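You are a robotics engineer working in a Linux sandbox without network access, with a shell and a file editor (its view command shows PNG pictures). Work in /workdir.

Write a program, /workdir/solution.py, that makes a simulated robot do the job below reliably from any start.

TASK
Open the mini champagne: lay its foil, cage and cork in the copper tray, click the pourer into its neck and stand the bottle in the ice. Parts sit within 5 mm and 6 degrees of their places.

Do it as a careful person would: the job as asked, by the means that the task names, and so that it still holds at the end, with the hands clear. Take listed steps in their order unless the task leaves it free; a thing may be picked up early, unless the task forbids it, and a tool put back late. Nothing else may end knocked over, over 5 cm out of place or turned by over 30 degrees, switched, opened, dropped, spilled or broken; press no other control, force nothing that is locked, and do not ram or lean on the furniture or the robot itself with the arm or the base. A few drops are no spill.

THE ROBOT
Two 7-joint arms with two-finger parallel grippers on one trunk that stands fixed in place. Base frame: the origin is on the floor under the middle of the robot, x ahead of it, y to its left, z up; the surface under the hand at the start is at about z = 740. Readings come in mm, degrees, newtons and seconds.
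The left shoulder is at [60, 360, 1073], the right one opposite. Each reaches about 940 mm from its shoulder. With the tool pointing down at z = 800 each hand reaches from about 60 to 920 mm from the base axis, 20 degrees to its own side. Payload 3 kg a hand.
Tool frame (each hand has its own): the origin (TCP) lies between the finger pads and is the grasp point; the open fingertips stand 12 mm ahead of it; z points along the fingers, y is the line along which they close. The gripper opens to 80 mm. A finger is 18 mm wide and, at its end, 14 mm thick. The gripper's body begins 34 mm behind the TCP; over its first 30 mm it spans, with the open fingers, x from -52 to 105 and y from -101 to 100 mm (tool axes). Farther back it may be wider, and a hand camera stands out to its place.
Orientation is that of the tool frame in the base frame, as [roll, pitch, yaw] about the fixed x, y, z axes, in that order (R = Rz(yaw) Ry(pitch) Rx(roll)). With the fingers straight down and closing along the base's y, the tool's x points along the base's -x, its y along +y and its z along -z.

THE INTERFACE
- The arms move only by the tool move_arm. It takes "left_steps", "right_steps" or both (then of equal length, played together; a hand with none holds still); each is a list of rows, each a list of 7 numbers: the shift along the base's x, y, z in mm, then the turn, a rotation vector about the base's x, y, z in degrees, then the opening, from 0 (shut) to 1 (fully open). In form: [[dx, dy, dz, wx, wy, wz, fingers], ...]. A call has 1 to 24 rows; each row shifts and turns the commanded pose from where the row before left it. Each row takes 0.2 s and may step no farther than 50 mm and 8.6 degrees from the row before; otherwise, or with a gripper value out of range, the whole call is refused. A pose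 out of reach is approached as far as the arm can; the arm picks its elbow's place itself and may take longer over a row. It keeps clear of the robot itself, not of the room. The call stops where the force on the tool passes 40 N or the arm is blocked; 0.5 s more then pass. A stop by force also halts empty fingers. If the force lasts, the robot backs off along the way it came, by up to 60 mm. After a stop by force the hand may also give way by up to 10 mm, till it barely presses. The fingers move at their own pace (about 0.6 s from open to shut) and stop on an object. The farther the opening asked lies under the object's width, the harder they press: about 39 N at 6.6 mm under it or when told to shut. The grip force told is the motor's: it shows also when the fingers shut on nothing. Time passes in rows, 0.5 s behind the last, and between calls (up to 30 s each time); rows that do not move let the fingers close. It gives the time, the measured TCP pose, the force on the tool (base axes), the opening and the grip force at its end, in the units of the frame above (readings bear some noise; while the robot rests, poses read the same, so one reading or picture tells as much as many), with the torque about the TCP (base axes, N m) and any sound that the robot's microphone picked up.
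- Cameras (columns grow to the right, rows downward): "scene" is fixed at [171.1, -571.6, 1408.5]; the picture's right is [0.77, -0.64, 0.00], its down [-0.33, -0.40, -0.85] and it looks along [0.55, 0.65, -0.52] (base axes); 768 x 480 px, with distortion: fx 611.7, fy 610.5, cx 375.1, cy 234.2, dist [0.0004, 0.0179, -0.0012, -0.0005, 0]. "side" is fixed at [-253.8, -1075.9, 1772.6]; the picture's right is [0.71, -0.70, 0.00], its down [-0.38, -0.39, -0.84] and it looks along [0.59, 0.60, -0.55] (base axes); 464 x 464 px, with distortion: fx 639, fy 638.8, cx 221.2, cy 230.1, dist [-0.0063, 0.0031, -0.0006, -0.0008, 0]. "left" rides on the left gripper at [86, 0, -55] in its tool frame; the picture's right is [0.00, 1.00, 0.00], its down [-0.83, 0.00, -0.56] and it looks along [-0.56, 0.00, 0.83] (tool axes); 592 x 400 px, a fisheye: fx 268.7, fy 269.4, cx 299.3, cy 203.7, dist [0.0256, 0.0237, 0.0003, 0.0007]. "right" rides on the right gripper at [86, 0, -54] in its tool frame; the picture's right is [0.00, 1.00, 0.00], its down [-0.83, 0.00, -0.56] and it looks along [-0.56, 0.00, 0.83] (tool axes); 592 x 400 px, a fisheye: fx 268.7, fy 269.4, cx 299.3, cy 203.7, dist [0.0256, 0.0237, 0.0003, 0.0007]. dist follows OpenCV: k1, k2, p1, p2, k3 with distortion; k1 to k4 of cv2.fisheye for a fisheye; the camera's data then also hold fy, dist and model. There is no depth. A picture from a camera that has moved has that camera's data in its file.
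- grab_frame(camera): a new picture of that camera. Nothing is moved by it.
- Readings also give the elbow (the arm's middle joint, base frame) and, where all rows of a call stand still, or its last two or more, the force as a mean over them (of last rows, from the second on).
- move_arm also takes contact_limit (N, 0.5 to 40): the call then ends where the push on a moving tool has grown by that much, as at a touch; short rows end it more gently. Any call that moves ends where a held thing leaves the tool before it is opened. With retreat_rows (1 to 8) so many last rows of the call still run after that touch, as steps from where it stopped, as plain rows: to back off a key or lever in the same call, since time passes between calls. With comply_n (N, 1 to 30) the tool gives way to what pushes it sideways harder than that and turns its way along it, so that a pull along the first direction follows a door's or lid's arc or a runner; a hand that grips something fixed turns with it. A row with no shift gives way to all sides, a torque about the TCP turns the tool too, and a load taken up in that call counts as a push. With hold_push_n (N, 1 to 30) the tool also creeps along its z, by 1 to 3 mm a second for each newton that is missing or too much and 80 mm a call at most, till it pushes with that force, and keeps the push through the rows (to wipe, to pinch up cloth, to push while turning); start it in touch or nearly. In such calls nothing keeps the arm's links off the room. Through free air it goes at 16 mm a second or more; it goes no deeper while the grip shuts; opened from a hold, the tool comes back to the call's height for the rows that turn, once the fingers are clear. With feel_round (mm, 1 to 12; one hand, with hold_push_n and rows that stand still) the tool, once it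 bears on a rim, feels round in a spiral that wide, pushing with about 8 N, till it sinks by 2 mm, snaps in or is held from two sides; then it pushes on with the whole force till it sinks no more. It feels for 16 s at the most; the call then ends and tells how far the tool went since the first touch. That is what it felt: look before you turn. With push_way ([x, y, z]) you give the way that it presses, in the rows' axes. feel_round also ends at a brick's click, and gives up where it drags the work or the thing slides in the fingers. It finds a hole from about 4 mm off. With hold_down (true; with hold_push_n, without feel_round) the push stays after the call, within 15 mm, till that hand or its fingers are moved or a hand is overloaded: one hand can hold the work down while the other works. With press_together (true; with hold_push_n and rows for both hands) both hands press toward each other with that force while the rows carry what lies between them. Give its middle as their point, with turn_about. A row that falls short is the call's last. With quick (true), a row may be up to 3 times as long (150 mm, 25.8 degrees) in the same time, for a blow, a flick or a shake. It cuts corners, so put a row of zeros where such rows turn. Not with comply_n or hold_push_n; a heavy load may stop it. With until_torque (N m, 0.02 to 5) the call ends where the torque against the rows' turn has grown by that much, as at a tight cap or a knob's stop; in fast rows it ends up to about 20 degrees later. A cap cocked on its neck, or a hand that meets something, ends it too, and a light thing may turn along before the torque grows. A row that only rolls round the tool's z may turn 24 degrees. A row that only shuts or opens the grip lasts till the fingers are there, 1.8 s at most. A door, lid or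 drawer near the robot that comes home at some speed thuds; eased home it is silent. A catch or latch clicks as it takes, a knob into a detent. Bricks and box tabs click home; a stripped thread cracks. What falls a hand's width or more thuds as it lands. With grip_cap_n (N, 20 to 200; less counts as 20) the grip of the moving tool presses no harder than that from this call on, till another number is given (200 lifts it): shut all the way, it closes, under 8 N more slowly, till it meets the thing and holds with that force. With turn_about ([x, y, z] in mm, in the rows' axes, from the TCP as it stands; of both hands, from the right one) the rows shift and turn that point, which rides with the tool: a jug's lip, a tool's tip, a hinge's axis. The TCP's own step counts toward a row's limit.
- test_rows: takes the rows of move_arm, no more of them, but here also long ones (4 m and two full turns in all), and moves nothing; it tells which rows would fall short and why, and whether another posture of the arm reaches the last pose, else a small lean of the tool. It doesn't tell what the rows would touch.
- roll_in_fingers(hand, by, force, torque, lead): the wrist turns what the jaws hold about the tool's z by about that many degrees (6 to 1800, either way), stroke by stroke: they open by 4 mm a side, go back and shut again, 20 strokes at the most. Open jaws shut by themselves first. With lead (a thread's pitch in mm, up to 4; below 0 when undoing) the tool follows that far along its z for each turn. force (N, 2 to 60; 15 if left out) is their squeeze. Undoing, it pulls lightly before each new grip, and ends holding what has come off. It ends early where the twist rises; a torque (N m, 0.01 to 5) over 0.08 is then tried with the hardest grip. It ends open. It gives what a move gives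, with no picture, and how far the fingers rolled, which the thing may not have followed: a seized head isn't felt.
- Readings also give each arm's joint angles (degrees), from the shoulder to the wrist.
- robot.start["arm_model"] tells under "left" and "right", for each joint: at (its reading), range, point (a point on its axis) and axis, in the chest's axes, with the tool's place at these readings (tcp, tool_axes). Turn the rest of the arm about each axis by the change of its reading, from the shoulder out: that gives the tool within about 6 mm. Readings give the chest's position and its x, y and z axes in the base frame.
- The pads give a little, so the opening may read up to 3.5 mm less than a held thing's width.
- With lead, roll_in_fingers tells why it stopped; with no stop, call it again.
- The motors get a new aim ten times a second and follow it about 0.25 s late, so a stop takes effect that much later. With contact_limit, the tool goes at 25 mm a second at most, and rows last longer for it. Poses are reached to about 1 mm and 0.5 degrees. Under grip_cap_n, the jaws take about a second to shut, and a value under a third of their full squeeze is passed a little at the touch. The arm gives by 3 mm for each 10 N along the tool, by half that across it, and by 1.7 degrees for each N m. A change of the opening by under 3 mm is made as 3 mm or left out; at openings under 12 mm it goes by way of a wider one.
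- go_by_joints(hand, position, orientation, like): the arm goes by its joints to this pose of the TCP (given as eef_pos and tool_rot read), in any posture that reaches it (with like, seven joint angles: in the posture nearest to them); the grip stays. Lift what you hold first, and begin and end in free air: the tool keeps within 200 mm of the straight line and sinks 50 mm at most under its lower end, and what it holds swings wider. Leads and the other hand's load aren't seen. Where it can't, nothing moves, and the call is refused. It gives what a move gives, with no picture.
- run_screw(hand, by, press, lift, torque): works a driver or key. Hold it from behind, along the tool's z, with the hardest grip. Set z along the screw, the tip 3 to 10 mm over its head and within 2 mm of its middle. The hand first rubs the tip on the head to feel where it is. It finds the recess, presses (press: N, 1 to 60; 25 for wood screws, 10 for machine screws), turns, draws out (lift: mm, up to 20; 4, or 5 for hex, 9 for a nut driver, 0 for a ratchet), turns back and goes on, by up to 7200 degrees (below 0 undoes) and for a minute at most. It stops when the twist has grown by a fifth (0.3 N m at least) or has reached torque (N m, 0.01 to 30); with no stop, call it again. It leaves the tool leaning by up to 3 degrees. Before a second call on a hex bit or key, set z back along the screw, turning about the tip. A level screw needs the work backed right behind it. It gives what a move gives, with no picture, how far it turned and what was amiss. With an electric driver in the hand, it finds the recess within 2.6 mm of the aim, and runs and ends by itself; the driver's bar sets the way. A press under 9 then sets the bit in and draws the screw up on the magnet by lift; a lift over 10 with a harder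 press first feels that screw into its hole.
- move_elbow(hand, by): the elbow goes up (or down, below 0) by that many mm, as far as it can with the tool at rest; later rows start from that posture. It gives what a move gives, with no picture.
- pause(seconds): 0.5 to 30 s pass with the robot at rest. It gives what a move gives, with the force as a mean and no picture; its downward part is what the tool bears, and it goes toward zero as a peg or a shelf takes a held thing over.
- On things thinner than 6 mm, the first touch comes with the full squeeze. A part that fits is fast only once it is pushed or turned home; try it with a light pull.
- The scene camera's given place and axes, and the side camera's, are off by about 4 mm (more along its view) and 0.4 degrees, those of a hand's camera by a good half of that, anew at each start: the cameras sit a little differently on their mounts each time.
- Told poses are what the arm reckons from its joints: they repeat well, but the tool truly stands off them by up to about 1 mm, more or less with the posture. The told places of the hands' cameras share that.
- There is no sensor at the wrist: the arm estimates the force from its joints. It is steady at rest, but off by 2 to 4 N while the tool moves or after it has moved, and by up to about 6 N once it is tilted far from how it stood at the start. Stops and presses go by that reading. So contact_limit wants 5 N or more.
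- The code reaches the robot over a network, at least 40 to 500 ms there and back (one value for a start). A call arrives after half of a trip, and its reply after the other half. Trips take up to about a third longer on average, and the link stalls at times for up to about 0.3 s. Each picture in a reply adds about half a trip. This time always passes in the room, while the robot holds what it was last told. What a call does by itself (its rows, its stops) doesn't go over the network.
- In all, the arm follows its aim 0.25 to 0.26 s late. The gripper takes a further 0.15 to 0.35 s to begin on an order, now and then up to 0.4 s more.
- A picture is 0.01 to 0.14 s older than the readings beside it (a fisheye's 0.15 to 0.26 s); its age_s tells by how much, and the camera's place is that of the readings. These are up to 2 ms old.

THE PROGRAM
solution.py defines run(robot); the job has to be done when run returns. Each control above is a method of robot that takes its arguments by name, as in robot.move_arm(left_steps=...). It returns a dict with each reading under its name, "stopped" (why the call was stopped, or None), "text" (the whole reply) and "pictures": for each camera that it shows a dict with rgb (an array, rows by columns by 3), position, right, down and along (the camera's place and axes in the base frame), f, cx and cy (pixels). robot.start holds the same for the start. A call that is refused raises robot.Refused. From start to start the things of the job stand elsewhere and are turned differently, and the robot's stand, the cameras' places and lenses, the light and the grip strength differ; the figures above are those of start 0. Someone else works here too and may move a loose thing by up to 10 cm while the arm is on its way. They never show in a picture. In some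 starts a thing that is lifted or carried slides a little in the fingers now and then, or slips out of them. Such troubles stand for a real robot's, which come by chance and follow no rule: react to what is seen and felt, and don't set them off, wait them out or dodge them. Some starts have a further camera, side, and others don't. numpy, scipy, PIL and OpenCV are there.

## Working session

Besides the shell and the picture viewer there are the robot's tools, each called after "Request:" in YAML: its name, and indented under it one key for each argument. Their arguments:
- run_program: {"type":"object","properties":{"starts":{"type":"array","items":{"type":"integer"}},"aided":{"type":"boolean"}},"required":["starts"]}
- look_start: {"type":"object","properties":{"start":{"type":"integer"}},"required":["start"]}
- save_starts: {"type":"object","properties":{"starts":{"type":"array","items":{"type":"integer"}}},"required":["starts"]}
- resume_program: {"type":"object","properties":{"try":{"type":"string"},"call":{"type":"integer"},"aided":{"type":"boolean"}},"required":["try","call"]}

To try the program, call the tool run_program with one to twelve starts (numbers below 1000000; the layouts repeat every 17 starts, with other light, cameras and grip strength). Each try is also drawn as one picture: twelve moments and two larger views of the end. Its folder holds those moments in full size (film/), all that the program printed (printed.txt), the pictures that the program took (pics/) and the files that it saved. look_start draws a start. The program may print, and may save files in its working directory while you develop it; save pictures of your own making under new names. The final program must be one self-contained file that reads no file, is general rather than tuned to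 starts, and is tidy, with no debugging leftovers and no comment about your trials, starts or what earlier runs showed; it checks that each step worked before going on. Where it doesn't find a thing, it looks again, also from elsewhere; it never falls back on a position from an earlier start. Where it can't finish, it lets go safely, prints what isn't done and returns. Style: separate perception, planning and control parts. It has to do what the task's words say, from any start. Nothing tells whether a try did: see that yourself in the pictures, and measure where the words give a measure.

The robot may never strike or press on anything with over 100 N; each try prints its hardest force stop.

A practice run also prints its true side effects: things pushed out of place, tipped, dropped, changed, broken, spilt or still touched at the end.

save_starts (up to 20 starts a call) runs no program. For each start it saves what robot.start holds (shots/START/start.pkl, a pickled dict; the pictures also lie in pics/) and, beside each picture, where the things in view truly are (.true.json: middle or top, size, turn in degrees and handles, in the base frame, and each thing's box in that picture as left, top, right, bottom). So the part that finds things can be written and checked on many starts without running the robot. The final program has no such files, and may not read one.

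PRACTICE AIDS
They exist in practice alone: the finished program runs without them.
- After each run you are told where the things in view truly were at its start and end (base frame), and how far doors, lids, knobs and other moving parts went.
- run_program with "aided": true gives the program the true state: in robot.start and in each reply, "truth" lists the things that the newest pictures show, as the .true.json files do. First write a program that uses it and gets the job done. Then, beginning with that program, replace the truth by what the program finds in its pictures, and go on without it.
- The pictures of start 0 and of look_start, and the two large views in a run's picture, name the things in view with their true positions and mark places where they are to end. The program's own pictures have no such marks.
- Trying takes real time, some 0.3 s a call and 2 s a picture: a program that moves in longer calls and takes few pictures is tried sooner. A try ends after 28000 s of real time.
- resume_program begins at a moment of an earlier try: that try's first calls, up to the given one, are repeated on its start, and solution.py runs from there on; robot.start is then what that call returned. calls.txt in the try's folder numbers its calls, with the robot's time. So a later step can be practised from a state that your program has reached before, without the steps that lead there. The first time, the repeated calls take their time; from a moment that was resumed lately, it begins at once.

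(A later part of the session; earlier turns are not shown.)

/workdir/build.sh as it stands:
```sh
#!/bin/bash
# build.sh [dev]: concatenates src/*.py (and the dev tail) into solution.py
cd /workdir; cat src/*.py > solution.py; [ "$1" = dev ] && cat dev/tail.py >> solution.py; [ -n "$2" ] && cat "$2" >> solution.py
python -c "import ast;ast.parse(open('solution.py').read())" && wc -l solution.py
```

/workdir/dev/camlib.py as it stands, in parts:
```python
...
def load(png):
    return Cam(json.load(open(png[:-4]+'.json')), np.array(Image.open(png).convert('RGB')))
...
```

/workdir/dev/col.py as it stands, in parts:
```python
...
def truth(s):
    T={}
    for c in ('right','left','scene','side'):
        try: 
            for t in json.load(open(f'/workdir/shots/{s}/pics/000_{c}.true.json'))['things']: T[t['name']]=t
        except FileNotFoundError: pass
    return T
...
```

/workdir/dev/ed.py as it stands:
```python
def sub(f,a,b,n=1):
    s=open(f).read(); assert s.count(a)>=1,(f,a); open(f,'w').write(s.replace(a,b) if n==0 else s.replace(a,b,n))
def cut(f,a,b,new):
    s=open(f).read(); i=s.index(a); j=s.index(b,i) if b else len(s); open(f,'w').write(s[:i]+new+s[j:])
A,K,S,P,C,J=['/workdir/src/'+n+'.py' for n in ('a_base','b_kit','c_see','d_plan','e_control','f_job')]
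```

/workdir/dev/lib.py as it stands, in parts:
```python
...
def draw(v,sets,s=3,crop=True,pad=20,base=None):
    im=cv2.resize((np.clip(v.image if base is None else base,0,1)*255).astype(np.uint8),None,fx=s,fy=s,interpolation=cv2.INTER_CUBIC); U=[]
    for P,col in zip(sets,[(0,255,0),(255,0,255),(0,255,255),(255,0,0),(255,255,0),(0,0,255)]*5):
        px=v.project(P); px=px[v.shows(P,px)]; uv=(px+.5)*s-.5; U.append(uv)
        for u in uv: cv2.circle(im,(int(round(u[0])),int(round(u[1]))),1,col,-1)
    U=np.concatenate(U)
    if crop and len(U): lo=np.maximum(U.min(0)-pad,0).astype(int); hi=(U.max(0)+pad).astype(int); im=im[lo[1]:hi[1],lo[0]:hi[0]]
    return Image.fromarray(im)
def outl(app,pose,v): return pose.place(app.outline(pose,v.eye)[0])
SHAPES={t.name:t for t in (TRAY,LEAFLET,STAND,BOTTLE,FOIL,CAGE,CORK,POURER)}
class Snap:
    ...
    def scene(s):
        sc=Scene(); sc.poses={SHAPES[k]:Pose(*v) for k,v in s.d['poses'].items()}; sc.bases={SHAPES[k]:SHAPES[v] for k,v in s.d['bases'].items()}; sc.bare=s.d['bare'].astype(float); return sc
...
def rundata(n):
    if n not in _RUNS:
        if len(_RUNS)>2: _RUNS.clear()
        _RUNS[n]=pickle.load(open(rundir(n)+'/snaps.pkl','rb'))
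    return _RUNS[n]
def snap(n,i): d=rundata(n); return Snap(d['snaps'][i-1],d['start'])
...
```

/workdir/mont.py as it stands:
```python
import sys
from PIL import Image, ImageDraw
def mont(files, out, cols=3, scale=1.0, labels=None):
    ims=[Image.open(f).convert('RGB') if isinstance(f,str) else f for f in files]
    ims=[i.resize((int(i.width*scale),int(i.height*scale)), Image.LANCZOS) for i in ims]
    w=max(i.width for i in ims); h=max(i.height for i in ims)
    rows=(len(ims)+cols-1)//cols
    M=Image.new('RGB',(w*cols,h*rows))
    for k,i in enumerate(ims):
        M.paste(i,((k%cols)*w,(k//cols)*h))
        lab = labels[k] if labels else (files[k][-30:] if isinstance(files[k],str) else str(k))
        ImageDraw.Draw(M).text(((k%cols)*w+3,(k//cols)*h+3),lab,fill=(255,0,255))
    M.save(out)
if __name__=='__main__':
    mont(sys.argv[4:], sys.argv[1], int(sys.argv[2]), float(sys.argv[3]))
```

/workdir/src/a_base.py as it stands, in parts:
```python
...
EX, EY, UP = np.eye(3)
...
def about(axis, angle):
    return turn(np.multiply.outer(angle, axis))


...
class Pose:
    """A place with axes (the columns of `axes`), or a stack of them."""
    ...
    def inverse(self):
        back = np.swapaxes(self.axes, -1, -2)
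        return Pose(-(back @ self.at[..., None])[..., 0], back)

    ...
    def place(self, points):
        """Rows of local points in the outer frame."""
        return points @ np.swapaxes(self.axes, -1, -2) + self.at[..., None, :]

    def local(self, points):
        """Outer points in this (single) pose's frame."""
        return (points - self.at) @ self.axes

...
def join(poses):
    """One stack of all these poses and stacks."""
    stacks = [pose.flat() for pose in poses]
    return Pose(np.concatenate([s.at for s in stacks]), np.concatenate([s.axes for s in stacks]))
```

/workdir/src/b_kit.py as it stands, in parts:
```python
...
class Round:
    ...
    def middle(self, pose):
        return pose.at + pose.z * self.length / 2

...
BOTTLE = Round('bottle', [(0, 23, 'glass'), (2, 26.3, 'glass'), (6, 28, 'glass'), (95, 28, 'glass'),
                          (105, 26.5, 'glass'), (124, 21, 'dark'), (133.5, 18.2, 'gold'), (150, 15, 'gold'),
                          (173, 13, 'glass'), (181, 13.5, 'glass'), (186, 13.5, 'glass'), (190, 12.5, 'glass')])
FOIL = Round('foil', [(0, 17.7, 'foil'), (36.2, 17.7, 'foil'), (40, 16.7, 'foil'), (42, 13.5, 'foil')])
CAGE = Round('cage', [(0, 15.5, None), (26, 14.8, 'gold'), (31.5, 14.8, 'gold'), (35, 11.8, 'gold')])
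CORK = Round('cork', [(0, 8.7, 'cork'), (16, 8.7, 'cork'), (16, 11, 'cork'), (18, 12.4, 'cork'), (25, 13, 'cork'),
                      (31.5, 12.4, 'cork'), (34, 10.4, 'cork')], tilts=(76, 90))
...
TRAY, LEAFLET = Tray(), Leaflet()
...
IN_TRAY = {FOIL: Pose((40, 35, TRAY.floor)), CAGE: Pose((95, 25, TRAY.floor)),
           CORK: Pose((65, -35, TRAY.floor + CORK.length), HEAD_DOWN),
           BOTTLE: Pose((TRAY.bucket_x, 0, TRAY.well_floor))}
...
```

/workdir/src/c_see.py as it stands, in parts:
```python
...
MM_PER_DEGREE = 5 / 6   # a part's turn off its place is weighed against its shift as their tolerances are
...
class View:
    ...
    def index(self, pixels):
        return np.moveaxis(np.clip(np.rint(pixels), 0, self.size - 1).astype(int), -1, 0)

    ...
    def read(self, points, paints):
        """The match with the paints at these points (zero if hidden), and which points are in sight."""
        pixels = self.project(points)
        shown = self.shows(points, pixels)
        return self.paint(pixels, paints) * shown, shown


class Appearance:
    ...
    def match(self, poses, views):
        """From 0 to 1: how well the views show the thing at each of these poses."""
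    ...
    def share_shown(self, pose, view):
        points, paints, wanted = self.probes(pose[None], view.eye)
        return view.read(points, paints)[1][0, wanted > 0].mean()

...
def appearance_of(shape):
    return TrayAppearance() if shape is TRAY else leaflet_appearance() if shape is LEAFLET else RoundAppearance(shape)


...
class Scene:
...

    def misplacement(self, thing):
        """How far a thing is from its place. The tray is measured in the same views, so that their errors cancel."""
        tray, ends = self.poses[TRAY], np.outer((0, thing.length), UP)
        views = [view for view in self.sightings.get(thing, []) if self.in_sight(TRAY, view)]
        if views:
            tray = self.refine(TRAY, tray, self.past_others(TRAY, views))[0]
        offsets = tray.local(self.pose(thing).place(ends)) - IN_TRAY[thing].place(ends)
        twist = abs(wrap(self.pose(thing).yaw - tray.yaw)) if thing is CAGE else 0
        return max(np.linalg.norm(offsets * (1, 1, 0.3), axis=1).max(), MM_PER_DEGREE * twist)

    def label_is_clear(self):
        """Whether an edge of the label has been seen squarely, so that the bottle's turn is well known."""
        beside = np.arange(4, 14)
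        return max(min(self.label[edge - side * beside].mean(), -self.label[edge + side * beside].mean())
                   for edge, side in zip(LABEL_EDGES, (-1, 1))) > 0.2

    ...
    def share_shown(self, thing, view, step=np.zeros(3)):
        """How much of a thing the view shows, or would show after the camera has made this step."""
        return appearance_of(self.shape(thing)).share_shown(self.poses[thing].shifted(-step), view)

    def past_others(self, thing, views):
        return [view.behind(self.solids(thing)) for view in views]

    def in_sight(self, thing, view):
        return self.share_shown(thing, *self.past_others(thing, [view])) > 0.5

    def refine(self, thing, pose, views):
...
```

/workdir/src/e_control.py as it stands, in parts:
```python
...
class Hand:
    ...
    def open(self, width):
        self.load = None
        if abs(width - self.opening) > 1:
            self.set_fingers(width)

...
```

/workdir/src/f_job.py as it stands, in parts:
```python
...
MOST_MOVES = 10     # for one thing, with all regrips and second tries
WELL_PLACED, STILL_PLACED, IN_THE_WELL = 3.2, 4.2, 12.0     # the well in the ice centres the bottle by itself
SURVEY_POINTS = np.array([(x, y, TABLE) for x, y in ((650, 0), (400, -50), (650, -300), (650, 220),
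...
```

```bash
cd /workdir; grep -n " tray \(True\|False\)\|misplacement\|picture" runs/063_start169/log.txt | sed 's/ z\[[^]]*\]//; s/ tilt.*//' | awk '/picture/{p=$4; next}{print p": "$0}' | cut -c1-120 | head -60
```

```text
5: 8:    find tray True [770.5 -70.1 740. ] y57.9 ERR [ -1.5  -1.1 -48. ] yaw -0.1
6: 16:    confirm tray True [771.3 -70.3 740. ] y58.0 ERR [ -0.7  -1.3 -48. ] yaw -0.0
7: 28:    confirm tray True [737.2 -86.6 740. ] y70.7 ERR [  0.2  -1.6 -48. ] yaw -0.3
8: 32:    confirm tray True [736.8 -86.5 740. ] y70.7 ERR [ -0.2  -1.5 -48. ] yaw -0.3
9: 43:    confirm tray True [731.9 -88.2 740. ] y75.3 ERR [ -0.1  -1.2 -48. ] yaw 0.3
10: 47:    confirm tray True [731.8 -88.1 740. ] y75.3 ERR [ -0.2  -1.1 -48. ] yaw 0.3
11: 58:    confirm tray True [736.4 -89.3 740. ] y78.3 ERR [ -0.6  -1.3 -48. ] yaw 0.3
12: 64:    confirm tray True [738.1 -89.6 740. ] y77.8 ERR [  1.1  -1.6 -48. ] yaw -0.2
13: 71:    confirm tray False  (0.0s)
13: 72:    find tray True [783.1 -53.8 740. ] y78.1 ERR [  2.1  -1.8 -48. ] yaw 0.1
16: 141:    confirm tray True [782.9 -53.5 740. ] y78.2 ERR [  1.9  -1.5 -48. ] yaw 0.2
17: 150:    misplacement foil 0.8 views 1 (0.0s)
21: 183:    confirm tray True [782.7 -53.3 740. ] y78.3 ERR [  1.7  -1.3 -48. ] yaw 0.3
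24: 198:    misplacement cage 1.7 views 1 (0.0s)
31: 278:    confirm tray True [782.7 -51.5 740. ] y78.1 ERR [  1.7   0.5 -48. ] yaw 0.1
32: 288:    misplacement cork 1.2 views 1 (0.0s)
35: 325:    confirm tray True [782.2 -50.9 740. ] y77.9 ERR [  1.2   1.1 -48. ] yaw -0.1
35: 329:    misplacement foil 0.6 views 2 (0.0s)
35: 330:    misplacement cage 4.6 views 2 (0.0s)
37: 343:    misplacement cage 4.9 views 2 (0.0s)
37: 344:    misplacement cork 1.5 views 2 (0.0s)
40: 363:    confirm tray True [782.3 -51.  740. ] y77.9 ERR [  1.3   1.  -48. ] yaw -0.1
43: 377:    misplacement cage 1.2 views 1 (0.0s)
44: 381:    confirm tray True [781.6 -51.1 740. ] y78.1 ERR [  0.6   0.9 -48. ] yaw 0.1
44: 385:    misplacement foil 0.9 views 3 (0.1s)
44: 386:    misplacement cage 3.3 views 2 (0.0s)
46: 397:    misplacement cage 4.5 views 2 (0.0s)
46: 398:    misplacement cork 1.9 views 3 (0.1s)
49: 417:    confirm tray True [782. -51. 740.] y78.1 ERR [  1.   1. -48.] yaw 0.1
52: 430:    misplacement cage 1.7 views 1 (0.0s)
53: 434:    confirm tray True [781.5 -50.9 740. ] y78.1 ERR [  0.5   1.1 -48. ] yaw 0.1
53: 438:    misplacement foil 0.7 views 3 (0.1s)
53: 439:    misplacement cage 3.3 views 2 (0.0s)
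55: 450:    misplacement cage 4.5 views 2 (0.0s)
55: 451:    misplacement cork 1.4 views 3 (0.1s)
60: 514:    confirm tray True [781.7 -50.7 740. ] y78.0 ERR [  0.7   1.3 -48. ] yaw -0.0
61: 524:    misplacement bottle 1.6 views 1 (0.0s)
62: 531:    confirm tray True [780.9 -51.2 740. ] y78.1 ERR [ -0.1   0.8 -48. ] yaw 0.1
62: 535:    misplacement foil 0.6 views 3 (0.1s)
62: 536:    misplacement cage 4.2 views 3 (0.0s)
64: 549:    misplacement cage 5.2 views 2 (0.0s)
64: 550:    misplacement cork 1.2 views 3 (0.1s)
65: 555:    confirm tray True [780.9 -51.3 740. ] y78.1 ERR [ -0.1   0.7 -48. ] yaw 0.1
65: 559:    misplacement foil 0.6 views 3 (0.1s)
65: 560:    misplacement cage 4.0 views 3 (0.1s)
67: 573:    misplacement cage 4.6 views 2 (0.0s)
67: 574:    misplacement cork 1.3 views 3 (0.1s)
68: 579:    confirm tray True [780.5 -51.9 740. ] y78.3 ERR [ -0.5   0.1 -48. ] yaw 0.3
68: 583:    misplacement foil 0.6 views 3 (0.1s)
68: 584:    misplacement cage 4.3 views 3 (0.1s)
70: 597:    misplacement cage 4.7 views 2 (0.0s)
70: 598:    misplacement cork 1.9 views 3 (0.1s)
```

```bash
cd /workdir/dev; export OMP_NUM_THREADS=1 OPENBLAS_NUM_THREADS=1; cat > v_.py <<'E'
from lib import *
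ims=[]; V=[]
for i in (43,44,45,46,63,64):
    s=snap((63,169),i); sc=s.scene(); t=s.truth['tray']; tp=Pose((*t['centre'][:2],740),about(UP,t['yaw']))
    clear=sc.past_others(TRAY,[s.view]); p,sup=sc.refine(TRAY,sc.poses[TRAY],clear); V.append(s.view)
    site=(p@IN_TRAY[CAGE]).at-(tp@IN_TRAY[CAGE]).at
    c=sc.poses.get(CAGE); cp=c and sc.refine(CAGE,c,sc.past_others(CAGE,[s.view]))[0]
    print(i,sc.in_sight(TRAY,s.view),p.at-tp.at,round(p.yaw-tp.yaw,1),'site',site,round(sup,2),'cage',cp and cp.at-s.truth['cage']['centre'], s.view.eye)
    ims.append(draw(s.view,[outl(appearance_of(TRAY),p,s.view),outl(appearance_of(CAGE),cp,s.view)],s=2,crop=False))
mont(ims,'/workdir/view/a.png',2,0.7)
E
python v_.py
```

```text
43 False [ 0.63  1.42 -0.14] 0.0 site [ 0.58  1.42 -0.12] 0.9 cage [  1.74   0.86 -16.21] [780.2   87.15 900.64]
44 True [-0.29  0.18 -1.9 ] 0.3 site [-0.73  0.16 -1.96] 0.97 cage [ -0.37  -0.29 -17.01] [547.38  -4.81 958.82]
45 False [ 1.02  0.59 -0.35] 0.2 site [ 0.69  0.57 -0.36] 0.97 cage [  1.38   1.41 -16.61] [781.19 -51.89 980.18]
46 True [-1.32 -0.59 -0.88] 0.5 site [-2.19 -0.63 -0.89] 0.97 cage [ -0.09  -1.05 -16.84] [640.43 -32.23 939.02]
63 True [ 1.7  -0.99 -0.04] 0.3 site [ 1.22 -1.02 -0.03] 0.97 cage [  3.01  -1.43 -16.65] [691.9   97.02 980.68]
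64 True [-1.46 -0.46 -1.02] 0.5 site [-2.28 -0.5  -1.04] 0.98 cage [ -0.72  -1.01 -16.89] [627.16  -7.79 938.21]
```

View /workdir/view/a.png

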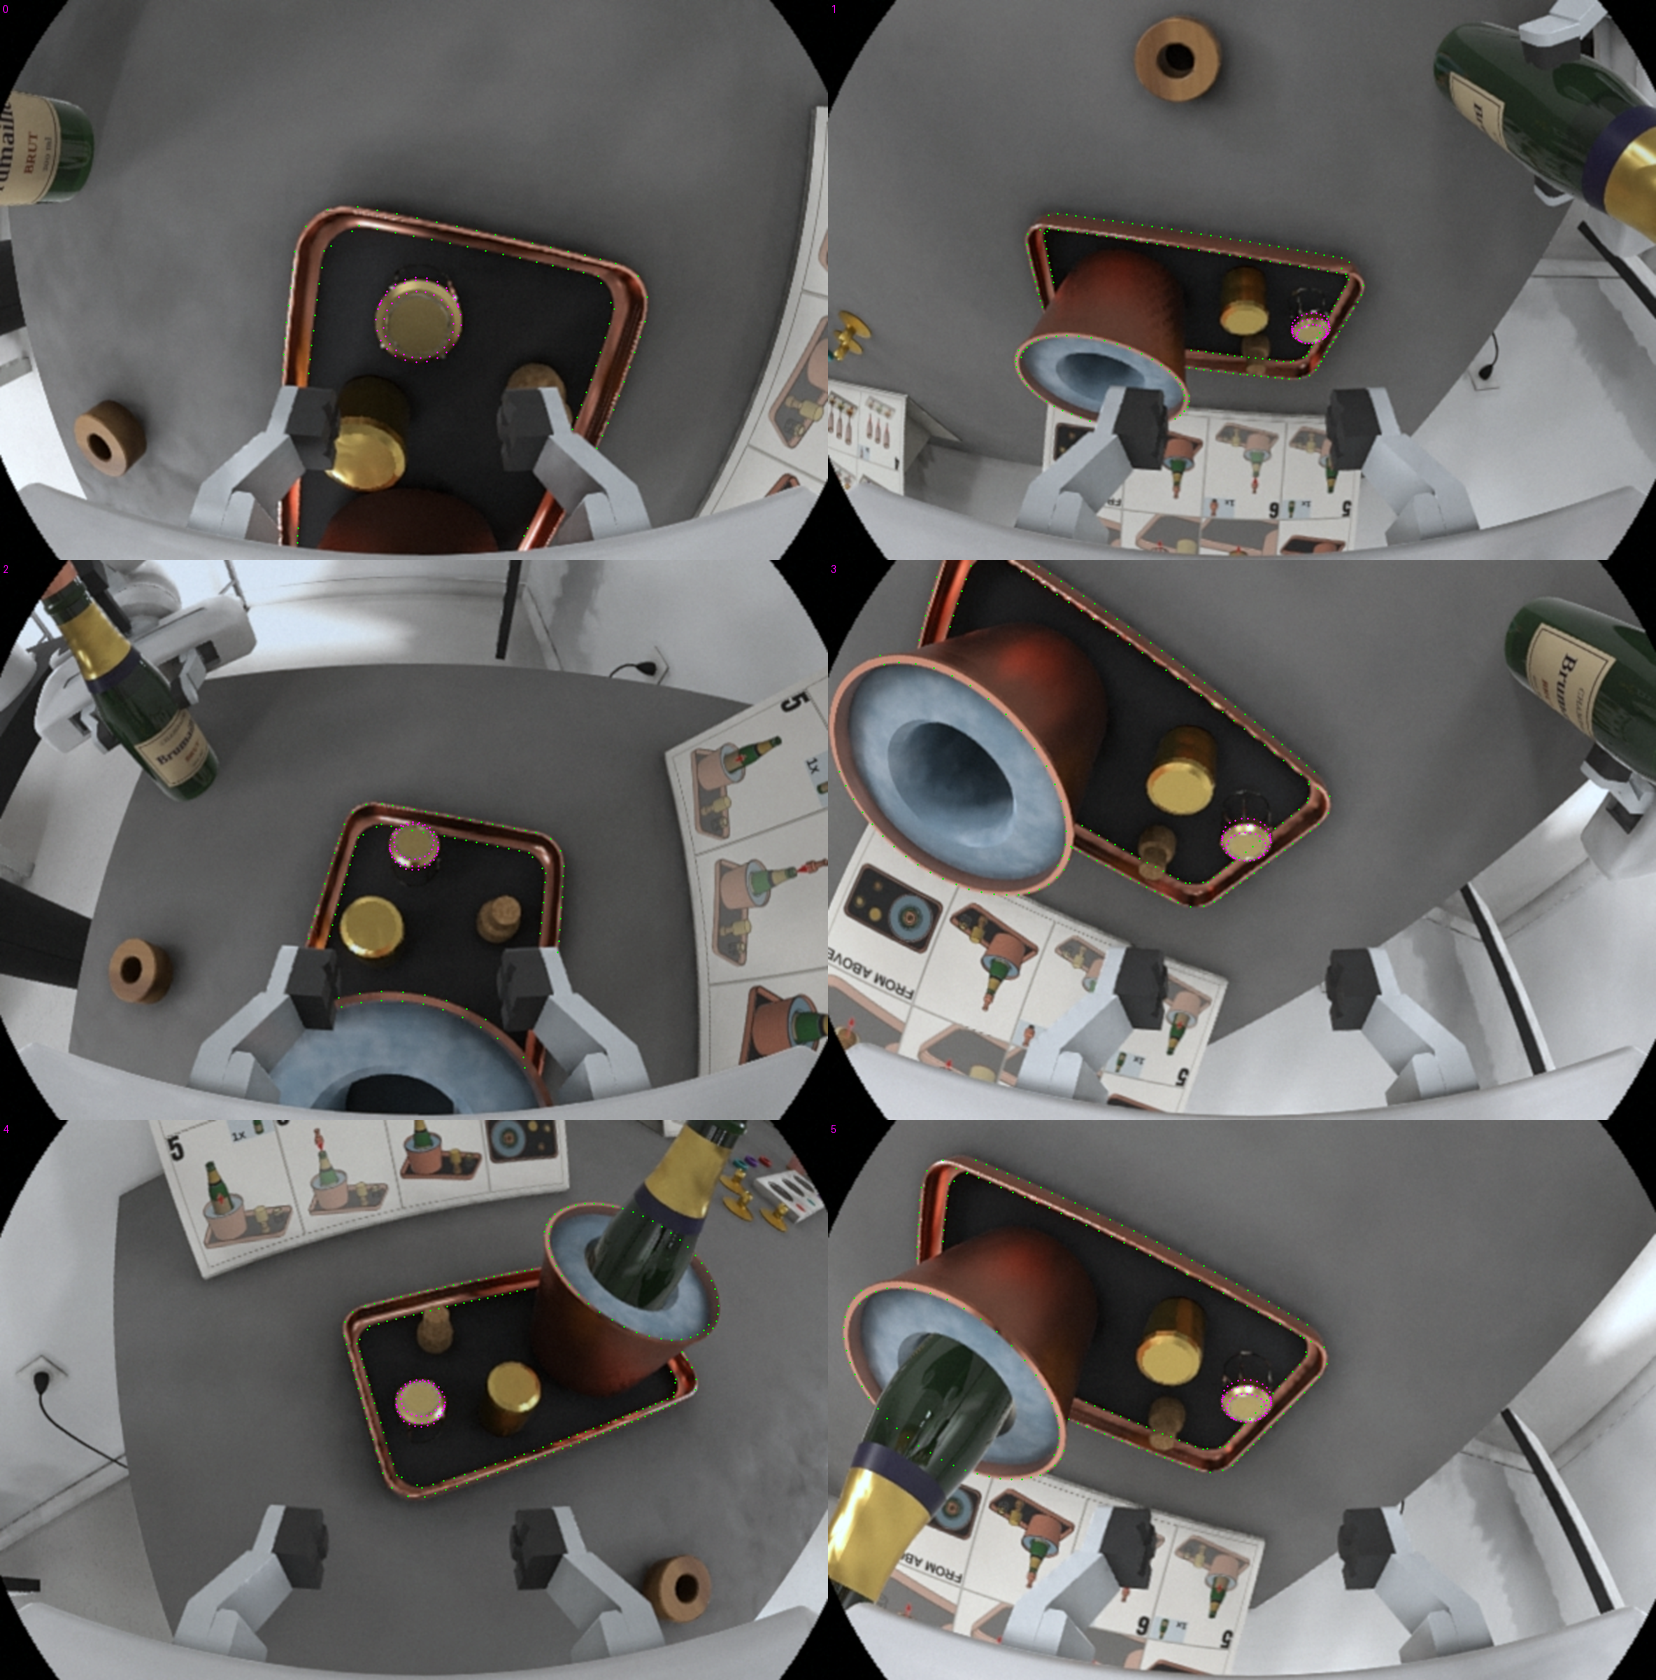

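```bash
cd /workdir/dev; export OMP_NUM_THREADS=1 OPENBLAS_NUM_THREADS=1; cat > m1.py <<'E'
from lib import *
import re
R=[]
for f in sorted(glob.glob('/workdir/runs/06[13]*/log.txt'))[int(sys.argv[1])::2]:
    run=(int(f[14:17]),int(f[23:26])); pic=None; hist={}; pics=[]; C={}
    def S(i):
        if i not in C: C[i]=snap(run,i)
        return C[i]
    for l in open(f):
        g=re.match(r'  #\d+ picture (\d+)',l)
        if g: pic=int(g[1])
        g=re.match(r'    (confirm|find) (foil|cage|cork) (True|False)',l)
        if g: hist.setdefault(g[2],[]).append(pic)
        g=re.match(r'    misplacement (foil|cage|cork) (\S+) views (\d)',l)
        if g:
            thing=SHAPES[g[1]]; ids=hist[g[1]][-int(g[3]):]; s=S(ids[-1]); sc=s.scene(); t=s.truth.get('tray'); tt=s.truth.get(g[1])
            if not(t and tt) or pic==len(rundata(run)['snaps']): continue
            sc=S(pic+1).scene() if thing.name in S(pic+1).d['poses'] else None
            if sc is None: continue
            views=[S(i).view for i in ids]; tp=Pose((*t['centre'][:2],740),about(UP,t['yaw'])); true=tp.local(np.array(tt['centre']))[:2]
            mid=thing.middle(sc.poses[thing]); out=[]
            for thr in (0.5,0.3,0.1,2):
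                vs=[v for v in views if sc.share_shown(TRAY,sc.past_others(TRAY,[v])[0])>thr]
                tray=sc.refine(TRAY,sc.poses[TRAY],sc.past_others(TRAY,vs))[0] if vs else sc.poses[TRAY]
                out.append(np.linalg.norm(tray.local(mid)[:2]-true))
            R.append((run[1],pic,len(ids),*out))
np.save(f'/tmp/m{sys.argv[1]}.npy',np.array(R))
E
python m1.py 0 & python m1.py 1; wait; python - <<'E'
import numpy as np
R=np.vstack([np.load(f'/tmp/m{i}.npy') for i in (0,1)]); np.set_printoptions(precision=2,suppress=True)
for n in (1,2,3):
    r=R[R[:,2]==n][:,3:]; print(n,len(r),'mean',r.mean(0),'p90',np.percentile(r,90,axis=0),'max',r.max(0))
print(R[R[:,3:].max(1)>2.6])
E
```

```text
1 48 mean [0.87 0.83 0.83 0.98] p90 [1.63 1.53 1.53 1.7 ] max [2.41 1.8  1.8  2.41]
2 57 mean [1.24 0.98 0.98 1.05] p90 [2.93 1.72 1.72 1.59] max [4.49 4.49 4.49 3.38]
3 20 mean [1.27 1.1  1.1  1.39] p90 [3.18 2.09 2.09 2.02] max [3.46 3.46 3.46 3.03]
[[166.    32.     2.     3.16   0.7    0.7    1.69]
 [166.    37.     3.     2.6    0.91   0.91   0.85]
 [169.    37.     2.     2.87   1.45   1.45   0.82]
 [169.    46.     2.     3.53   2.16   2.16   0.88]
 [169.    55.     2.     3.5    1.96   1.96   0.79]
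 [169.    62.     3.     3.17   1.96   1.96   1.3 ]
 [169.    64.     2.     4.49   4.49   4.49   3.38]
 [169.    65.     3.     3.22   3.22   3.22   2.13]
 [169.    67.     2.     3.85   3.85   3.85   3.19]
 [169.    68.     3.     3.46   3.46   3.46   3.03]
 [171.    27.     2.     3.03   0.61   0.61   0.71]]
```

```bash
cd /workdir/dev; export OMP_NUM_THREADS=1 OPENBLAS_NUM_THREADS=1; python - <<'E'
s=open('m1.py').read()
i=s.index("            for thr in"); j=s.index("            R.append")
s=s[:i]+'''            tray=sc.refine(TRAY,sc.poses[TRAY],sc.past_others(TRAY,views))[0]
            out.append(np.linalg.norm(tray.local(mid)[:2]-true))
            vs=[v for v in views if sc.in_sight(thing,v)] or views
            rel=[sc.refine(TRAY,sc.poses[TRAY],sc.past_others(TRAY,[v]))[0].local(thing.middle(sc.refine(thing,sc.poses[thing],sc.past_others(thing,[v]))[0])) for v in vs]
            out.append(np.linalg.norm(np.mean(rel,0)[:2]-true))
            w=[np.linalg.norm(v.eye-mid)**-2 for v in vs]
            out.append(np.linalg.norm(np.average(rel,0,w)[:2]-true))
'''+s[j:]
open('m2.py','w').write(s)
E
python m2.py 0 & python m2.py 1; wait; python - <<'E'
import numpy as np
R=np.vstack([np.load(f'/tmp/m{i}.npy') for i in (0,1)]); np.set_printoptions(precision=2,suppress=True)
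for n in (1,2,3):
    r=R[R[:,2]==n][:,3:]; print(n,len(r),'mean',r.mean(0),'p90',np.percentile(r,90,axis=0),'max',r.max(0))
print(R[R[:,3:].max(1)>2.3])
E
```

```text
1 48 mean [0.83 0.83 0.83] p90 [1.53 1.49 1.49] max [1.8 1.7 1.7]
2 57 mean [0.98 0.9  0.85] p90 [1.72 1.54 1.41] max [4.49 2.27 1.75]
3 20 mean [1.1  0.98 0.96] p90 [2.09 1.49 1.51] max [3.46 1.85 1.77]
[[169.    64.     2.     4.49   1.73   1.73]
 [169.    65.     3.     3.22   1.21   1.36]
 [169.    67.     2.     3.85   1.42   1.42]
 [169.    68.     3.     3.46   1.09   1.19]]
```

```bash
cd /workdir/dev; cat > e_.py <<'E'
from ed import *
cut(S,'    def misplacement(self, thing):','    def label_is_clear','''    def misplacement(self, thing):
        """How far a thing is from its place. Each view measures it against the tray, so that its errors cancel."""
        pose, ends = self.pose(thing), np.outer((0, thing.length), UP)
        in_tray = self.poses[TRAY].inverse() @ pose
        seen, weights = [in_tray], [1e-9]
        for view in self.sightings.get(thing, []):
            if self.in_sight(thing, view):
                tray, part = (self.refine(t, self.poses[t], self.past_others(t, [view]))[0] for t in (TRAY, thing))
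                seen.append(tray.inverse() @ part)
                weights.append(np.linalg.norm(view.eye - pose.at) ** -2)
        offsets = np.average(join(seen).place(ends), 0, weights) - IN_TRAY[thing].place(ends)
        twist = abs(in_tray.yaw) if thing is CAGE else 0
        return max(np.linalg.norm(offsets * (1, 1, 0.3), axis=1).max(), MM_PER_DEGREE * twist)

''')
sub(J,'3.2, 4.2, 12.0','3.2, 3.9, 12.0')
E
python e_.py; cd ..; ./build.sh dev; cat > dev/v_.py <<'E'
from lib import *
s=snap((63,169),65); sc=s.scene()
for th,ids in ((CAGE,(63,64)),(FOIL,(62,)),(BOTTLE,(61,)),(CORK,())):
    sc.sightings[th]=[snap((63,169),i).view for i in ids]; print(th.name, sc.misplacement(th))
E
cd dev; python v_.py
```

```text
2559 solution.py
cage 2.446315444396768
foil 0.5310225083786221
bottle 1.5051891119520775
cork 0.93140874126509
```

Request:
run_program:
  starts: [180,181,182,183,184,185,178,179]
  aided: true

```text
start 180: the program ran to its end; ended at 495 s after 255 calls; force stops 0; side effects: none; picture: runs/064_start180/film.png
truly, at the start (base frame, mm): chiller tray middle [733.0, -139.0, 788.0], turned -72.0 degrees; mini champagne bottle middle [714.0, 91.0, 835.0], turned 119.0 degrees; gold foil middle [714.0, 91.0, 932.0], turned 119.0 degrees; copper pourer middle [585.0, -40.0, 777.0], turned -90.0 degrees
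truly, at the end (base frame, mm): chiller tray middle [733.0, -139.0, 788.0], turned -72.0 degrees; mini champagne bottle middle [717.0, -88.0, 851.0], turned -75.0 degrees; gold foil middle [779.0, -166.0, 765.0], turned 102.0 degrees; wire cage middle [784.0, -223.0, 761.0], turned -72.0 degrees; small cork middle [719.0, -213.0, 761.0], turned 155.0 degrees; copper pourer middle [717.0, -88.0, 962.0], turned 70.0 degrees
The job is done.
calls 254 pictures 37 cpu 69s time 495s
rss 373
SCORE foil 0.4/z765/t0 cage 2.5/z761/t0 cork 1.6/z761/t180 bottle 1.6/z851/t0 yaws 0 -3 pourer z962

start 181: the program ran to its end; ended at 483 s after 236 calls; force stops 0; side effects: none; picture: runs/064_start181/film.png
truly, at the start (base frame, mm): chiller tray middle [766.0, -71.0, 788.0], turned -95.0 degrees; mini champagne bottle middle [669.0, 194.0, 835.0], turned -52.0 degrees; gold foil middle [669.0, 194.0, 932.0], turned -52.0 degrees; copper pourer middle [585.0, -40.0, 777.0], turned -90.0 degrees
truly, at the end (base frame, mm): chiller tray middle [766.0, -71.0, 788.0], turned -95.0 degrees; mini champagne bottle middle [772.0, -15.0, 851.0], turned -96.0 degrees; gold foil middle [798.0, -115.0, 765.0], turned -75.0 degrees; wire cage middle [782.0, -168.0, 761.0], turned -95.0 degrees; small cork middle [725.0, -133.0, 761.0], turned -42.0 degrees; copper pourer middle [772.0, -15.0, 962.0], turned -131.0 degrees
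The job is done.
calls 235 pictures 34 cpu 68s time 482s
rss 373
SCORE foil 1.3/z765/t0 cage 0.7/z761/t0 cork 0.6/z761/t180 bottle 1.7/z851/t0 yaws 0 -1 pourer z962

start 182: the program ran to its end; ended at 605 s after 325 calls; force stops 0; side effects: none; picture: runs/064_start182/film.png
truly, at the start (base frame, mm): chiller tray middle [777.0, -208.0, 788.0], turned -3.0 degrees; mini champagne bottle middle [662.0, 100.0, 835.0], turned 125.0 degrees; gold foil middle [662.0, 100.0, 932.0], turned 125.0 degrees; copper pourer middle [635.0, -90.0, 777.0], turned -90.0 degrees
truly, at the end (base frame, mm): chiller tray middle [734.0, -217.0, 788.0], turned -4.0 degrees; mini champagne bottle middle [679.0, -214.0, 851.0], turned -1.0 degrees; gold foil middle [777.0, -185.0, 765.0], turned 84.0 degrees; wire cage middle [830.0, -199.0, 761.0], turned -3.0 degrees; small cork middle [798.0, -257.0, 761.0], turned 21.0 degrees; copper pourer middle [679.0, -214.0, 962.0], turned 167.0 degrees
Trying again, since the foil did not come along with the fingers.
Trying again, since the right arm was stopped: the pose is out of reach.
The job is done.
calls 324 pictures 39 cpu 102s time 605s
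rss 388
SCORE foil 0.7/z765/t0 cage 0.6/z761/t0 cork 1.7/z761/t180 bottle 0.8/z851/t0 yaws 1 3 pourer z962

start 183: the program ran to its end; ended at 480 s after 251 calls; force stops 0; side effects: none; picture: runs/064_start183/film.png
truly, at the start (base frame, mm): chiller tray middle [821.0, -152.0, 788.0], turned 88.0 degrees; mini champagne bottle middle [774.0, 129.0, 835.0], turned -166.0 degrees; gold foil middle [774.0, 129.0, 932.0], turned -166.0 degrees; copper pourer middle [685.0, -90.0, 777.0], turned -90.0 degrees
truly, at the end (base frame, mm): chiller tray middle [802.0, -193.0, 788.0], turned 88.0 degrees; mini champagne bottle middle [801.0, -249.0, 851.0], turned 90.0 degrees; gold foil middle [769.0, -152.0, 765.0], turned 176.0 degrees; wire cage middle [783.0, -98.0, 761.0], turned 88.0 degrees; small cork middle [839.0, -130.0, 761.0], turned -46.0 degrees; copper pourer middle [801.0, -249.0, 962.0], turned 176.0 degrees
The job is done.
calls 250 pictures 38 cpu 85s time 479s
rss 385
SCORE foil 0.6/z765/t0 cage 2.8/z761/t0 cork 0.8/z761/t180 bottle 1.4/z851/t0 yaws 0 2 pourer z962

start 184: the program ran to its end; ended at 480 s after 246 calls; force stops 0; side effects: none; picture: runs/064_start184/film.png
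truly, at the start (base frame, mm): chiller tray middle [798.0, -154.0, 788.0], turned -82.0 degrees; mini champagne bottle middle [730.0, 74.0, 835.0], turned -167.0 degrees; gold foil middle [730.0, 74.0, 932.0], turned -167.0 degrees; copper pourer middle [585.0, -40.0, 777.0], turned -90.0 degrees
truly, at the end (base frame, mm): chiller tray middle [798.0, -154.0, 788.0], turned -82.0 degrees; mini champagne bottle middle [792.0, -98.0, 851.0], turned -83.0 degrees; gold foil middle [838.0, -188.0, 765.0], turned 135.0 degrees; wire cage middle [837.0, -244.0, 761.0], turned -81.0 degrees; small cork middle [774.0, -224.0, 761.0], turned -22.0 degrees; copper pourer middle [792.0, -98.0, 962.0], turned 1.0 degrees
The job is done.
calls 245 pictures 37 cpu 63s time 480s
rss 373
SCORE foil 0.8/z765/t0 cage 1.2/z761/t0 cork 1.8/z761/t180 bottle 2.3/z851/t0 yaws 1 -1 pourer z962

start 185: the program ran to its end; ended at 431 s after 217 calls; force stops 0; side effects: none; picture: runs/064_start185/film.png
truly, at the start (base frame, mm): chiller tray middle [795.0, -60.0, 788.0], turned 107.0 degrees; mini champagne bottle middle [686.0, 188.0, 835.0], turned -129.0 degrees; gold foil middle [686.0, 188.0, 932.0], turned -129.0 degrees; copper pourer middle [585.0, -40.0, 777.0], turned -90.0 degrees
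truly, at the end (base frame, mm): chiller tray middle [795.0, -60.0, 788.0], turned 107.0 degrees; mini champagne bottle middle [812.0, -111.0, 851.0], turned 107.0 degrees; gold foil middle [750.0, -31.0, 765.0], turned -166.0 degrees; copper pourer middle [812.0, -111.0, 962.0], turned 152.0 degrees
The job is done.
calls 216 pictures 31 cpu 61s time 431s
rss 372
SCORE foil 1.0/z765/t0 cage 0.8/z761/t0 cork 0.8/z761/t180 bottle 1.8/z851/t0 yaws 1 0 pourer z962

start 178: the program ran to its end; ended at 466 s after 234 calls; force stops 0; side effects: none; picture: runs/064_start178/film.png
truly, at the start (base frame, mm): chiller tray middle [777.0, -132.0, 788.0], turned -87.0 degrees; mini champagne bottle middle [620.0, 41.0, 835.0], turned 2.0 degrees; gold foil middle [620.0, 41.0, 932.0], turned 2.0 degrees; copper pourer middle [585.0, -40.0, 777.0], turned -90.0 degrees
truly, at the end (base frame, mm): chiller tray middle [777.0, -132.0, 788.0], turned -87.0 degrees; mini champagne bottle middle [774.0, -76.0, 851.0], turned -89.0 degrees; gold foil middle [812.0, -170.0, 765.0], turned -30.0 degrees; wire cage middle [806.0, -227.0, 761.0], turned -85.0 degrees; small cork middle [745.0, -199.0, 761.0], turned 168.0 degrees; copper pourer middle [774.0, -76.0, 962.0], turned -178.0 degrees
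Trying again, since the bottle slid down in the fingers.
The job is done.
calls 233 pictures 34 cpu 59s time 465s
rss 372
SCORE foil 2.0/z765/t0 cage 1.7/z761/t0 cork 0.5/z761/t180 bottle 1.1/z851/t0 yaws 2 -2 pourer z962

start 179: the program ran to its end; ended at 519 s after 264 calls; force stops 0; side effects: none; picture: runs/064_start179/film.png
truly, at the start (base frame, mm): chiller tray middle [798.0, -129.0, 788.0], turned -9.0 degrees; mini champagne bottle middle [761.0, 172.0, 835.0], turned -91.0 degrees; gold foil middle [761.0, 172.0, 932.0], turned -91.0 degrees; copper pourer middle [635.0, 10.0, 777.0], turned -90.0 degrees
truly, at the end (base frame, mm): chiller tray middle [756.0, -145.0, 788.0], turned -30.0 degrees; mini champagne bottle middle [707.0, -117.0, 851.0], turned -30.0 degrees; gold foil middle [810.0, -135.0, 765.0], turned -112.0 degrees; wire cage middle [849.0, -171.0, 761.0], turned -29.0 degrees; small cork middle [795.0, -208.0, 761.0], turned -104.0 degrees; copper pourer middle [707.0, -117.0, 962.0], turned -17.0 degrees
The job is done.
calls 263 pictures 36 cpu 84s time 519s
rss 392
SCORE foil 1.9/z765/t0 cage 1.8/z761/t0 cork 0.3/z761/t180 bottle 1.5/z851/t0 yaws 1 0 pourer z962
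```

```bash
cd /workdir; ls runs/064_start182; grep -n "did not come\|out of reach\|raised" runs/064_start182/log.txt | cut -c1-150; cat > /tmp/w.py <<'E'
import glob,pickle,numpy as np
for f in sorted(glob.glob('runs/0[56]*/snaps.pkl')):
    try: d=pickle.load(open(f,'rb'))
    except Exception: continue
    T=[s['truth']['tray'] for s in d['snaps'] if 'tray' in s['truth']]
    if not T: continue
    P=np.array([(*t['centre'][:2],t['yaw']) for t in T]); D=np.hypot(*(P[:,:2]-P[0,:2]).T); Y=(P[:,2]-P[0,2]+180)%360-180
    if D.max()>3:
        k=[0]+[i for i in range(1,len(P)) if np.abs(P[i]-P[i-1]).max()>1.5]
        print(f[5:17],int(f[14:17])%17,' '.join(f"{D[i]:.0f}/{Y[i]:.0f}" for i in k[1:]))
E
python /tmp/w.py
```

```text
calls.txt
film
film.png
log.txt
pics
printed.txt
snaps.pkl
solution.py
050_start111 9 46/-21
050_start128 9 45/-20
050_start131 12 46/-1
055_start132 13 58/0 49/-1
055_start135 16 70/-3 41/17 40/21 44/23
058_start146 10 90/-1
061_start157 4 44/-1 41/0 46/1 45/1
061_start160 7 90/0 38/19 42/23
061_start165 12 46/-1 109/0 46/-1 42/1
061_start166 13 44/1
062_start162 9 46/-21
063_start169 16 38/13 44/17 40/20 19/20
063_start174 4 63/-1 47/-2 42/-1
063_start177 7 41/15 43/19 42/21
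064_start179 9 45/-21
064_start182 12 39/-1 40/0 44/-1
064_start183 13 67/0 45/0
```

```bash
cd /workdir; sed -n 8,50p runs/064_start183/log.txt | sed 's/ q\[[^]]*\]//; s/ z\[[^]]*\]//' | cut -c1-150; grep -n "did not come\|out of reach\|raised\|stopped" runs/064_start182/log.txt | sed 's/ q\[[^]]*\]//' | grep -v "changed by as" | cut -c1-150
```

```text
    find tray True [ 819.6 -154.8  740. ] y87.6 ERR [ -1.4  -2.8 -48. ] yaw -0.4 tilt 0.0/0 (0.2s)
    find leaflet True [971.5 -34.2 740. ] y-96.7  (0.6s)
    find stand True [684.5 -92.4 740. ] y-0.0 ERR [ -0.5  -2.4 -37. ] yaw 90.0 tilt 0.0/0 (1.4s)
    find bottle True [773.2 127.4 739.5] y-167.0 ERR [-0.7 -1.5 -0.5] yaw -1.0 tilt 0.1/0 (1.4s)
  #12 40s r 1  [ 539.3 -390.  1079.8] h35 t-0 l0 F[-0.5  0.5  1.4] w52.0/0  
    journey [15] (0.0s)
  #13 43s r 16  [ 787.1 -244.   930. ] h138 t0 l-0 F[-0.6 -0.4  0.8] w52.0/0  
  #15 picture 6 right
    confirm tray True [ 821.9 -153.8  740. ] y87.7 ERR [  0.9  -1.8 -48. ] yaw -0.3 tilt 0.0/0 (0.1s)
    approach tray cost 0.0 pick [ 788.7 -242.8  820. ] h138 t0 l0 anchor None (0.4s)
    !! tray MOVED by [-11. -66.   0.] now [ 810. -218.  788.] yaw 88.0 tilt 0
  #16 46s r 5  [ 789.2 -242.8  860. ] h138 t0 l-0 F[-0.8 -0.3  1.5] w52.0/0  
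  #17 48s r 9 {'contact_limit': 7.0} [ 789.8 -242.2  848.1] h138 t0 l-1 F[-0.3 -1.5  1.2] w52.0/0  stopped in row 5 (right hand): the force on the too
  #18 50s r 10  [ 788.1 -243.4  958.8] h138 t-0 l0 F[ 0.1 -0.4 -1.5] w52.0/0  
  #20 picture 7 right
    confirm tray False  (0.0s)
    find tray True [ 811.1 -219.8  740. ] y87.6 ERR [  1.1  -1.8 -48. ] yaw -0.4 tilt 0.0/0 (0.1s)
    journey [8] (0.0s)
  #21 54s r 8  [ 802.9 -229.8  929.8] h-172 t0 l0 F[ 0.4 -1.1 -0.4] w52.0/0  
  #23 picture 8 right
    confirm tray True [ 811.2 -219.5  740. ] y87.6 ERR [  1.2  -1.5 -48. ] yaw -0.4 tilt 0.0/0 (0.1s)
    approach tray cost 0.0 pick [ 802.8 -228.8  820. ] h-172 t0 l0 anchor None (0.4s)
  #24 57s r 5  [ 802.9 -228.6  859.7] h-172 t-0 l0 F[-0.4 -1.   1.6] w52.0/0  
  #25 59s r 8 {'contact_limit': 7.0} [ 802.9 -228.7  820.2] h-173 t-0 l-0 F[ 0.2 -0.4  2.4] w52.0/0  
  #26 61s r 1 {'grip_cap_n': 200} [ 802.7 -229.1  819.5] h-173 t-0 l0 F[ 0.3 -2.5  0.3] w29.4/42  
  #27 62s r 1 {'grip_cap_n': 200} [ 802.7 -229.1  819.5] h-173 t-0 l0 F[ 0.2 -2.8  0.2] w29.4/42  
    !! tray MOVED by [-8. 25.  0.] now [ 802. -193.  788.] yaw 88.0 tilt 0
  #28 64s r 8  [ 793.8 -204.2  818.3] h-172 t0 l-0 F[ 2.  -6.6  0. ] w29.2/42  
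  #29 66s r 1  [ 793.7 -204.1  818.2] h-172 t-0 l0 F[ 0.5 -1.8  0.2] w52.2/0  
  #30 68s r 10  [ 793.6 -201.2  930.5] h-172 t-0 l-1 F[-0.6  0.7 -1.5] w52.2/0  
  #32 picture 9 right
    confirm tray True [ 803.3 -193.7  740. ] y87.4 ERR [  1.3  -0.7 -48. ] yaw -0.6 tilt 0.0/0 (0.0s)
    journey [22] (0.0s)
  #33 75s r 23  [ 541.4 -391.5 1079.8] h35 t0 l0 F[ 0.2  0.  -0.5] w52.2/0  
    journey [0, 'J', 'J', 'J', 4] (1.0s)
    journey ['J', 'J', 0, 'J', 'J', 'J', 4] (1.0s)
  #34 79s l J  [ 287.9  -40.6 1030.3] h-40 t-6 l23 F[ 0.  -0.3 -1.5] w80.1/0 dq1 
  #35 82s l J  [208.7 -95.6 995.9] h-52 t-16 l6 F[-0.8 -1.5 -1.2] w80.1/0 dq5 
  #36 85s l J  [635.4  71.1 980.8] h97 t-74 l-13 F[-4.1 -2.8  0.2] w80.1/0 dq0 
  #37 86s l J  [680.5 191.1 916.7] h98 t-65 l0 F[-2.6 -2.2 -0.4] w80.1/0 dq3 
  #38 88s l J  [732.5 191.2 960.3] h123 t-90 l0 F[-6.4 -0.7 -0.8] w80.1/0 dq5 
  #39 89s l 4  [730.8 191.5 822.4] h123 t-90 l-0 F[-7.2 -1.9  0. ] w80.1/0  
  #41 picture 10 left
192:  #166 279s r 14  [631.2  79.5 952. ] h11 t-15 l-0 F[-0.3 -1.2  0.1] w33.1/2  stopped in row 3 (right hand): the held thing left the tool; the com
```

```bash
cd /workdir; for r in 055_start132 055_start135 058_start146 061_start160 061_start165 063_start169 063_start174; do echo $r; grep -h "tray MOVED" -A1 runs/$r/log.txt | grep -v "^--" | sed 's/ q\[[^]]*\]//; s/F\[.*\] w/w/' | cut -c1-110 | paste - - | sed 's/  */ /g' | cut -c1-170; done; cat runs/061_start165/printed.txt
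```

```text
055_start132
 !! tray MOVED by [-36. -45. 0.] now [ 785. -197. 788.] yaw 88.0 tilt 0	 #16 46s r 5 [ 790.5 -240.2 860. ] h138 t0 l0 w52.1/0 
 !! tray MOVED by [13. 2. 0.] now [ 798. -195. 788.] yaw 87.0 tilt 0	 #29 65s r 5 [ 751.7 -239. 819.1] h78 t-0 l0 w29.4/36 
055_start135
 !! tray MOVED by [-70. 4. 0.] now [702. -65. 788.] yaw 55.0 tilt 0	 #16 45s r 5 [714.9 -80.2 860.2] h38 t-0 l0 w52.0/0 
 !! tray MOVED by [ 35. -25. 0.] now [737. -90. 788.] yaw 75.0 tilt 0	 #28 67s r 21 [ 701.8 -181.6 817.6] h-29 t0 l-0 w29.3/34 
 !! tray MOVED by [-2. 6. 0.] now [735. -84. 788.] yaw 79.0 tilt 0	 #40 86s r 4 [ 763. -115.9 818.7] h121 t-0 l0 w30.1/33 
 !! tray MOVED by [-5. 1. 0.] now [730. -83. 788.] yaw 81.0 tilt 0	 #54 105s r 2 [713.7 -93.4 819.1] h-169 t-0 l0 w30.2/34 
058_start146
 !! tray MOVED by [-18. -88. 0.] now [ 715. -227. 788.] yaw -73.0 tilt 0	 #61 128s r 24 [ 619.8 -290.1 875.1] h15 t-60 l0 w53.9/0 
061_start160
 !! tray MOVED by [-71. -49. 0.] now [ 802. -219. 788.] yaw 61.0 tilt 0	 #16 47s r 5 [ 822.1 -178.8 860. ] h31 t-0 l0 w51.9/0 
 !! tray MOVED by [-3. -3. 0.] now [ 799. -222. 788.] yaw 61.0 tilt 0	 #17 49s r 9 {'contact_limit': 7.0} [ 822.1 -178.8 820.1] h31 t-0 l0 w51.9/0 
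 !! tray MOVED by [39. 36. 0.] now [ 838. -186. 788.] yaw 80.0 tilt 0	 #30 70s r 21 [ 851.5 -277.6 817.1] h33 t15 l0 w30.4/39 
 !! tray MOVED by [-6. 8. 0.] now [ 832. -178. 788.] yaw 84.0 tilt 0	 #42 88s r 3 [ 852.2 -197.3 818.6] h144 t-15 l0 w30.2/39 
061_start165
 !! tray MOVED by [-43. -15. 0.] now [ 734. -223. 788.] yaw -4.0 tilt 0	 #21 62s r 11 [ 635.8 -230.9 819.8] h106 t0 l-0 w30.3/35 
 !! tray MOVED by [-34. -62. 0.] now [ 700. -285. 788.] yaw -3.0 tilt 0	 #29 75s r 5 [ 724.6 -224. 859.9] h86 t-0 l0 w52.3/0 
 !! tray MOVED by [34. 60. 0.] now [ 734. -225. 788.] yaw -4.0 tilt 0	 #43 104s r 19 [ 684.2 -264.9 817.4] h7 t-0 l-0 w29.0/37 
 !! tray MOVED by [3. 3. 0.] now [ 737. -222. 788.] yaw -2.0 tilt 0	 #55 126s r 2 [ 724.6 -230.1 818.6] h77 t0 l0 w29.1/38 
063_start169
 !! tray MOVED by [-34. -16. 0.] now [738. -85. 788.] yaw 71.0 tilt 0	 #21 55s r 13 [ 681.5 -114.8 818.9] h60 t0 l-0 w29.1/36 
 !! tray MOVED by [-6. -2. 0.] now [732. -87. 788.] yaw 75.0 tilt 0	 #33 71s r 6 [ 685.5 -110.2 820.3] h49 t0 l-0 w30.2/36 
 !! tray MOVED by [ 5. -1. 0.] now [737. -88. 788.] yaw 78.0 tilt 0	 #45 86s r 3 [ 752.8 -176.7 818.5] h40 t-0 l0 w30.5/35 
 !! tray MOVED by [44. 36. 0.] now [781. -52. 788.] yaw 78.0 tilt 0	 #55 99s r 5 [ 757.2 -109.7 859.3] h138 t0 l-0 w52.4/0 
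063_start174
 !! tray MOVED by [ 34. -53. 0.] now [ 853. -164. 788.] yaw -57.0 tilt 0	 #16 46s r 5 [ 763.7 -103.8 860.7] h144 t-0 l0 w52.0/0 
 !! tray MOVED by [-78. 36. 0.] now [ 775. -128. 788.] yaw -58.0 tilt 0	 #30 68s r 22 [703.9 -68.4 818.8] h73 t0 l-0 w29.9/31 
 !! tray MOVED by [5. 1. 0.] now [ 780. -127. 788.] yaw -57.0 tilt 0	 #42 83s r 2 [ 789.2 -101.8 819.4] h64 t-0 l0 w29.9/30 
The job is done.
calls 287 pictures 45 cpu 96s time 642s
rss 424
SCORE foil 1.9/z765/t0 cage 3.3/z761/t0 cork 1.8/z761/t180 bottle 1.3/z851/t0 yaws -4 -2 pourer z962
```

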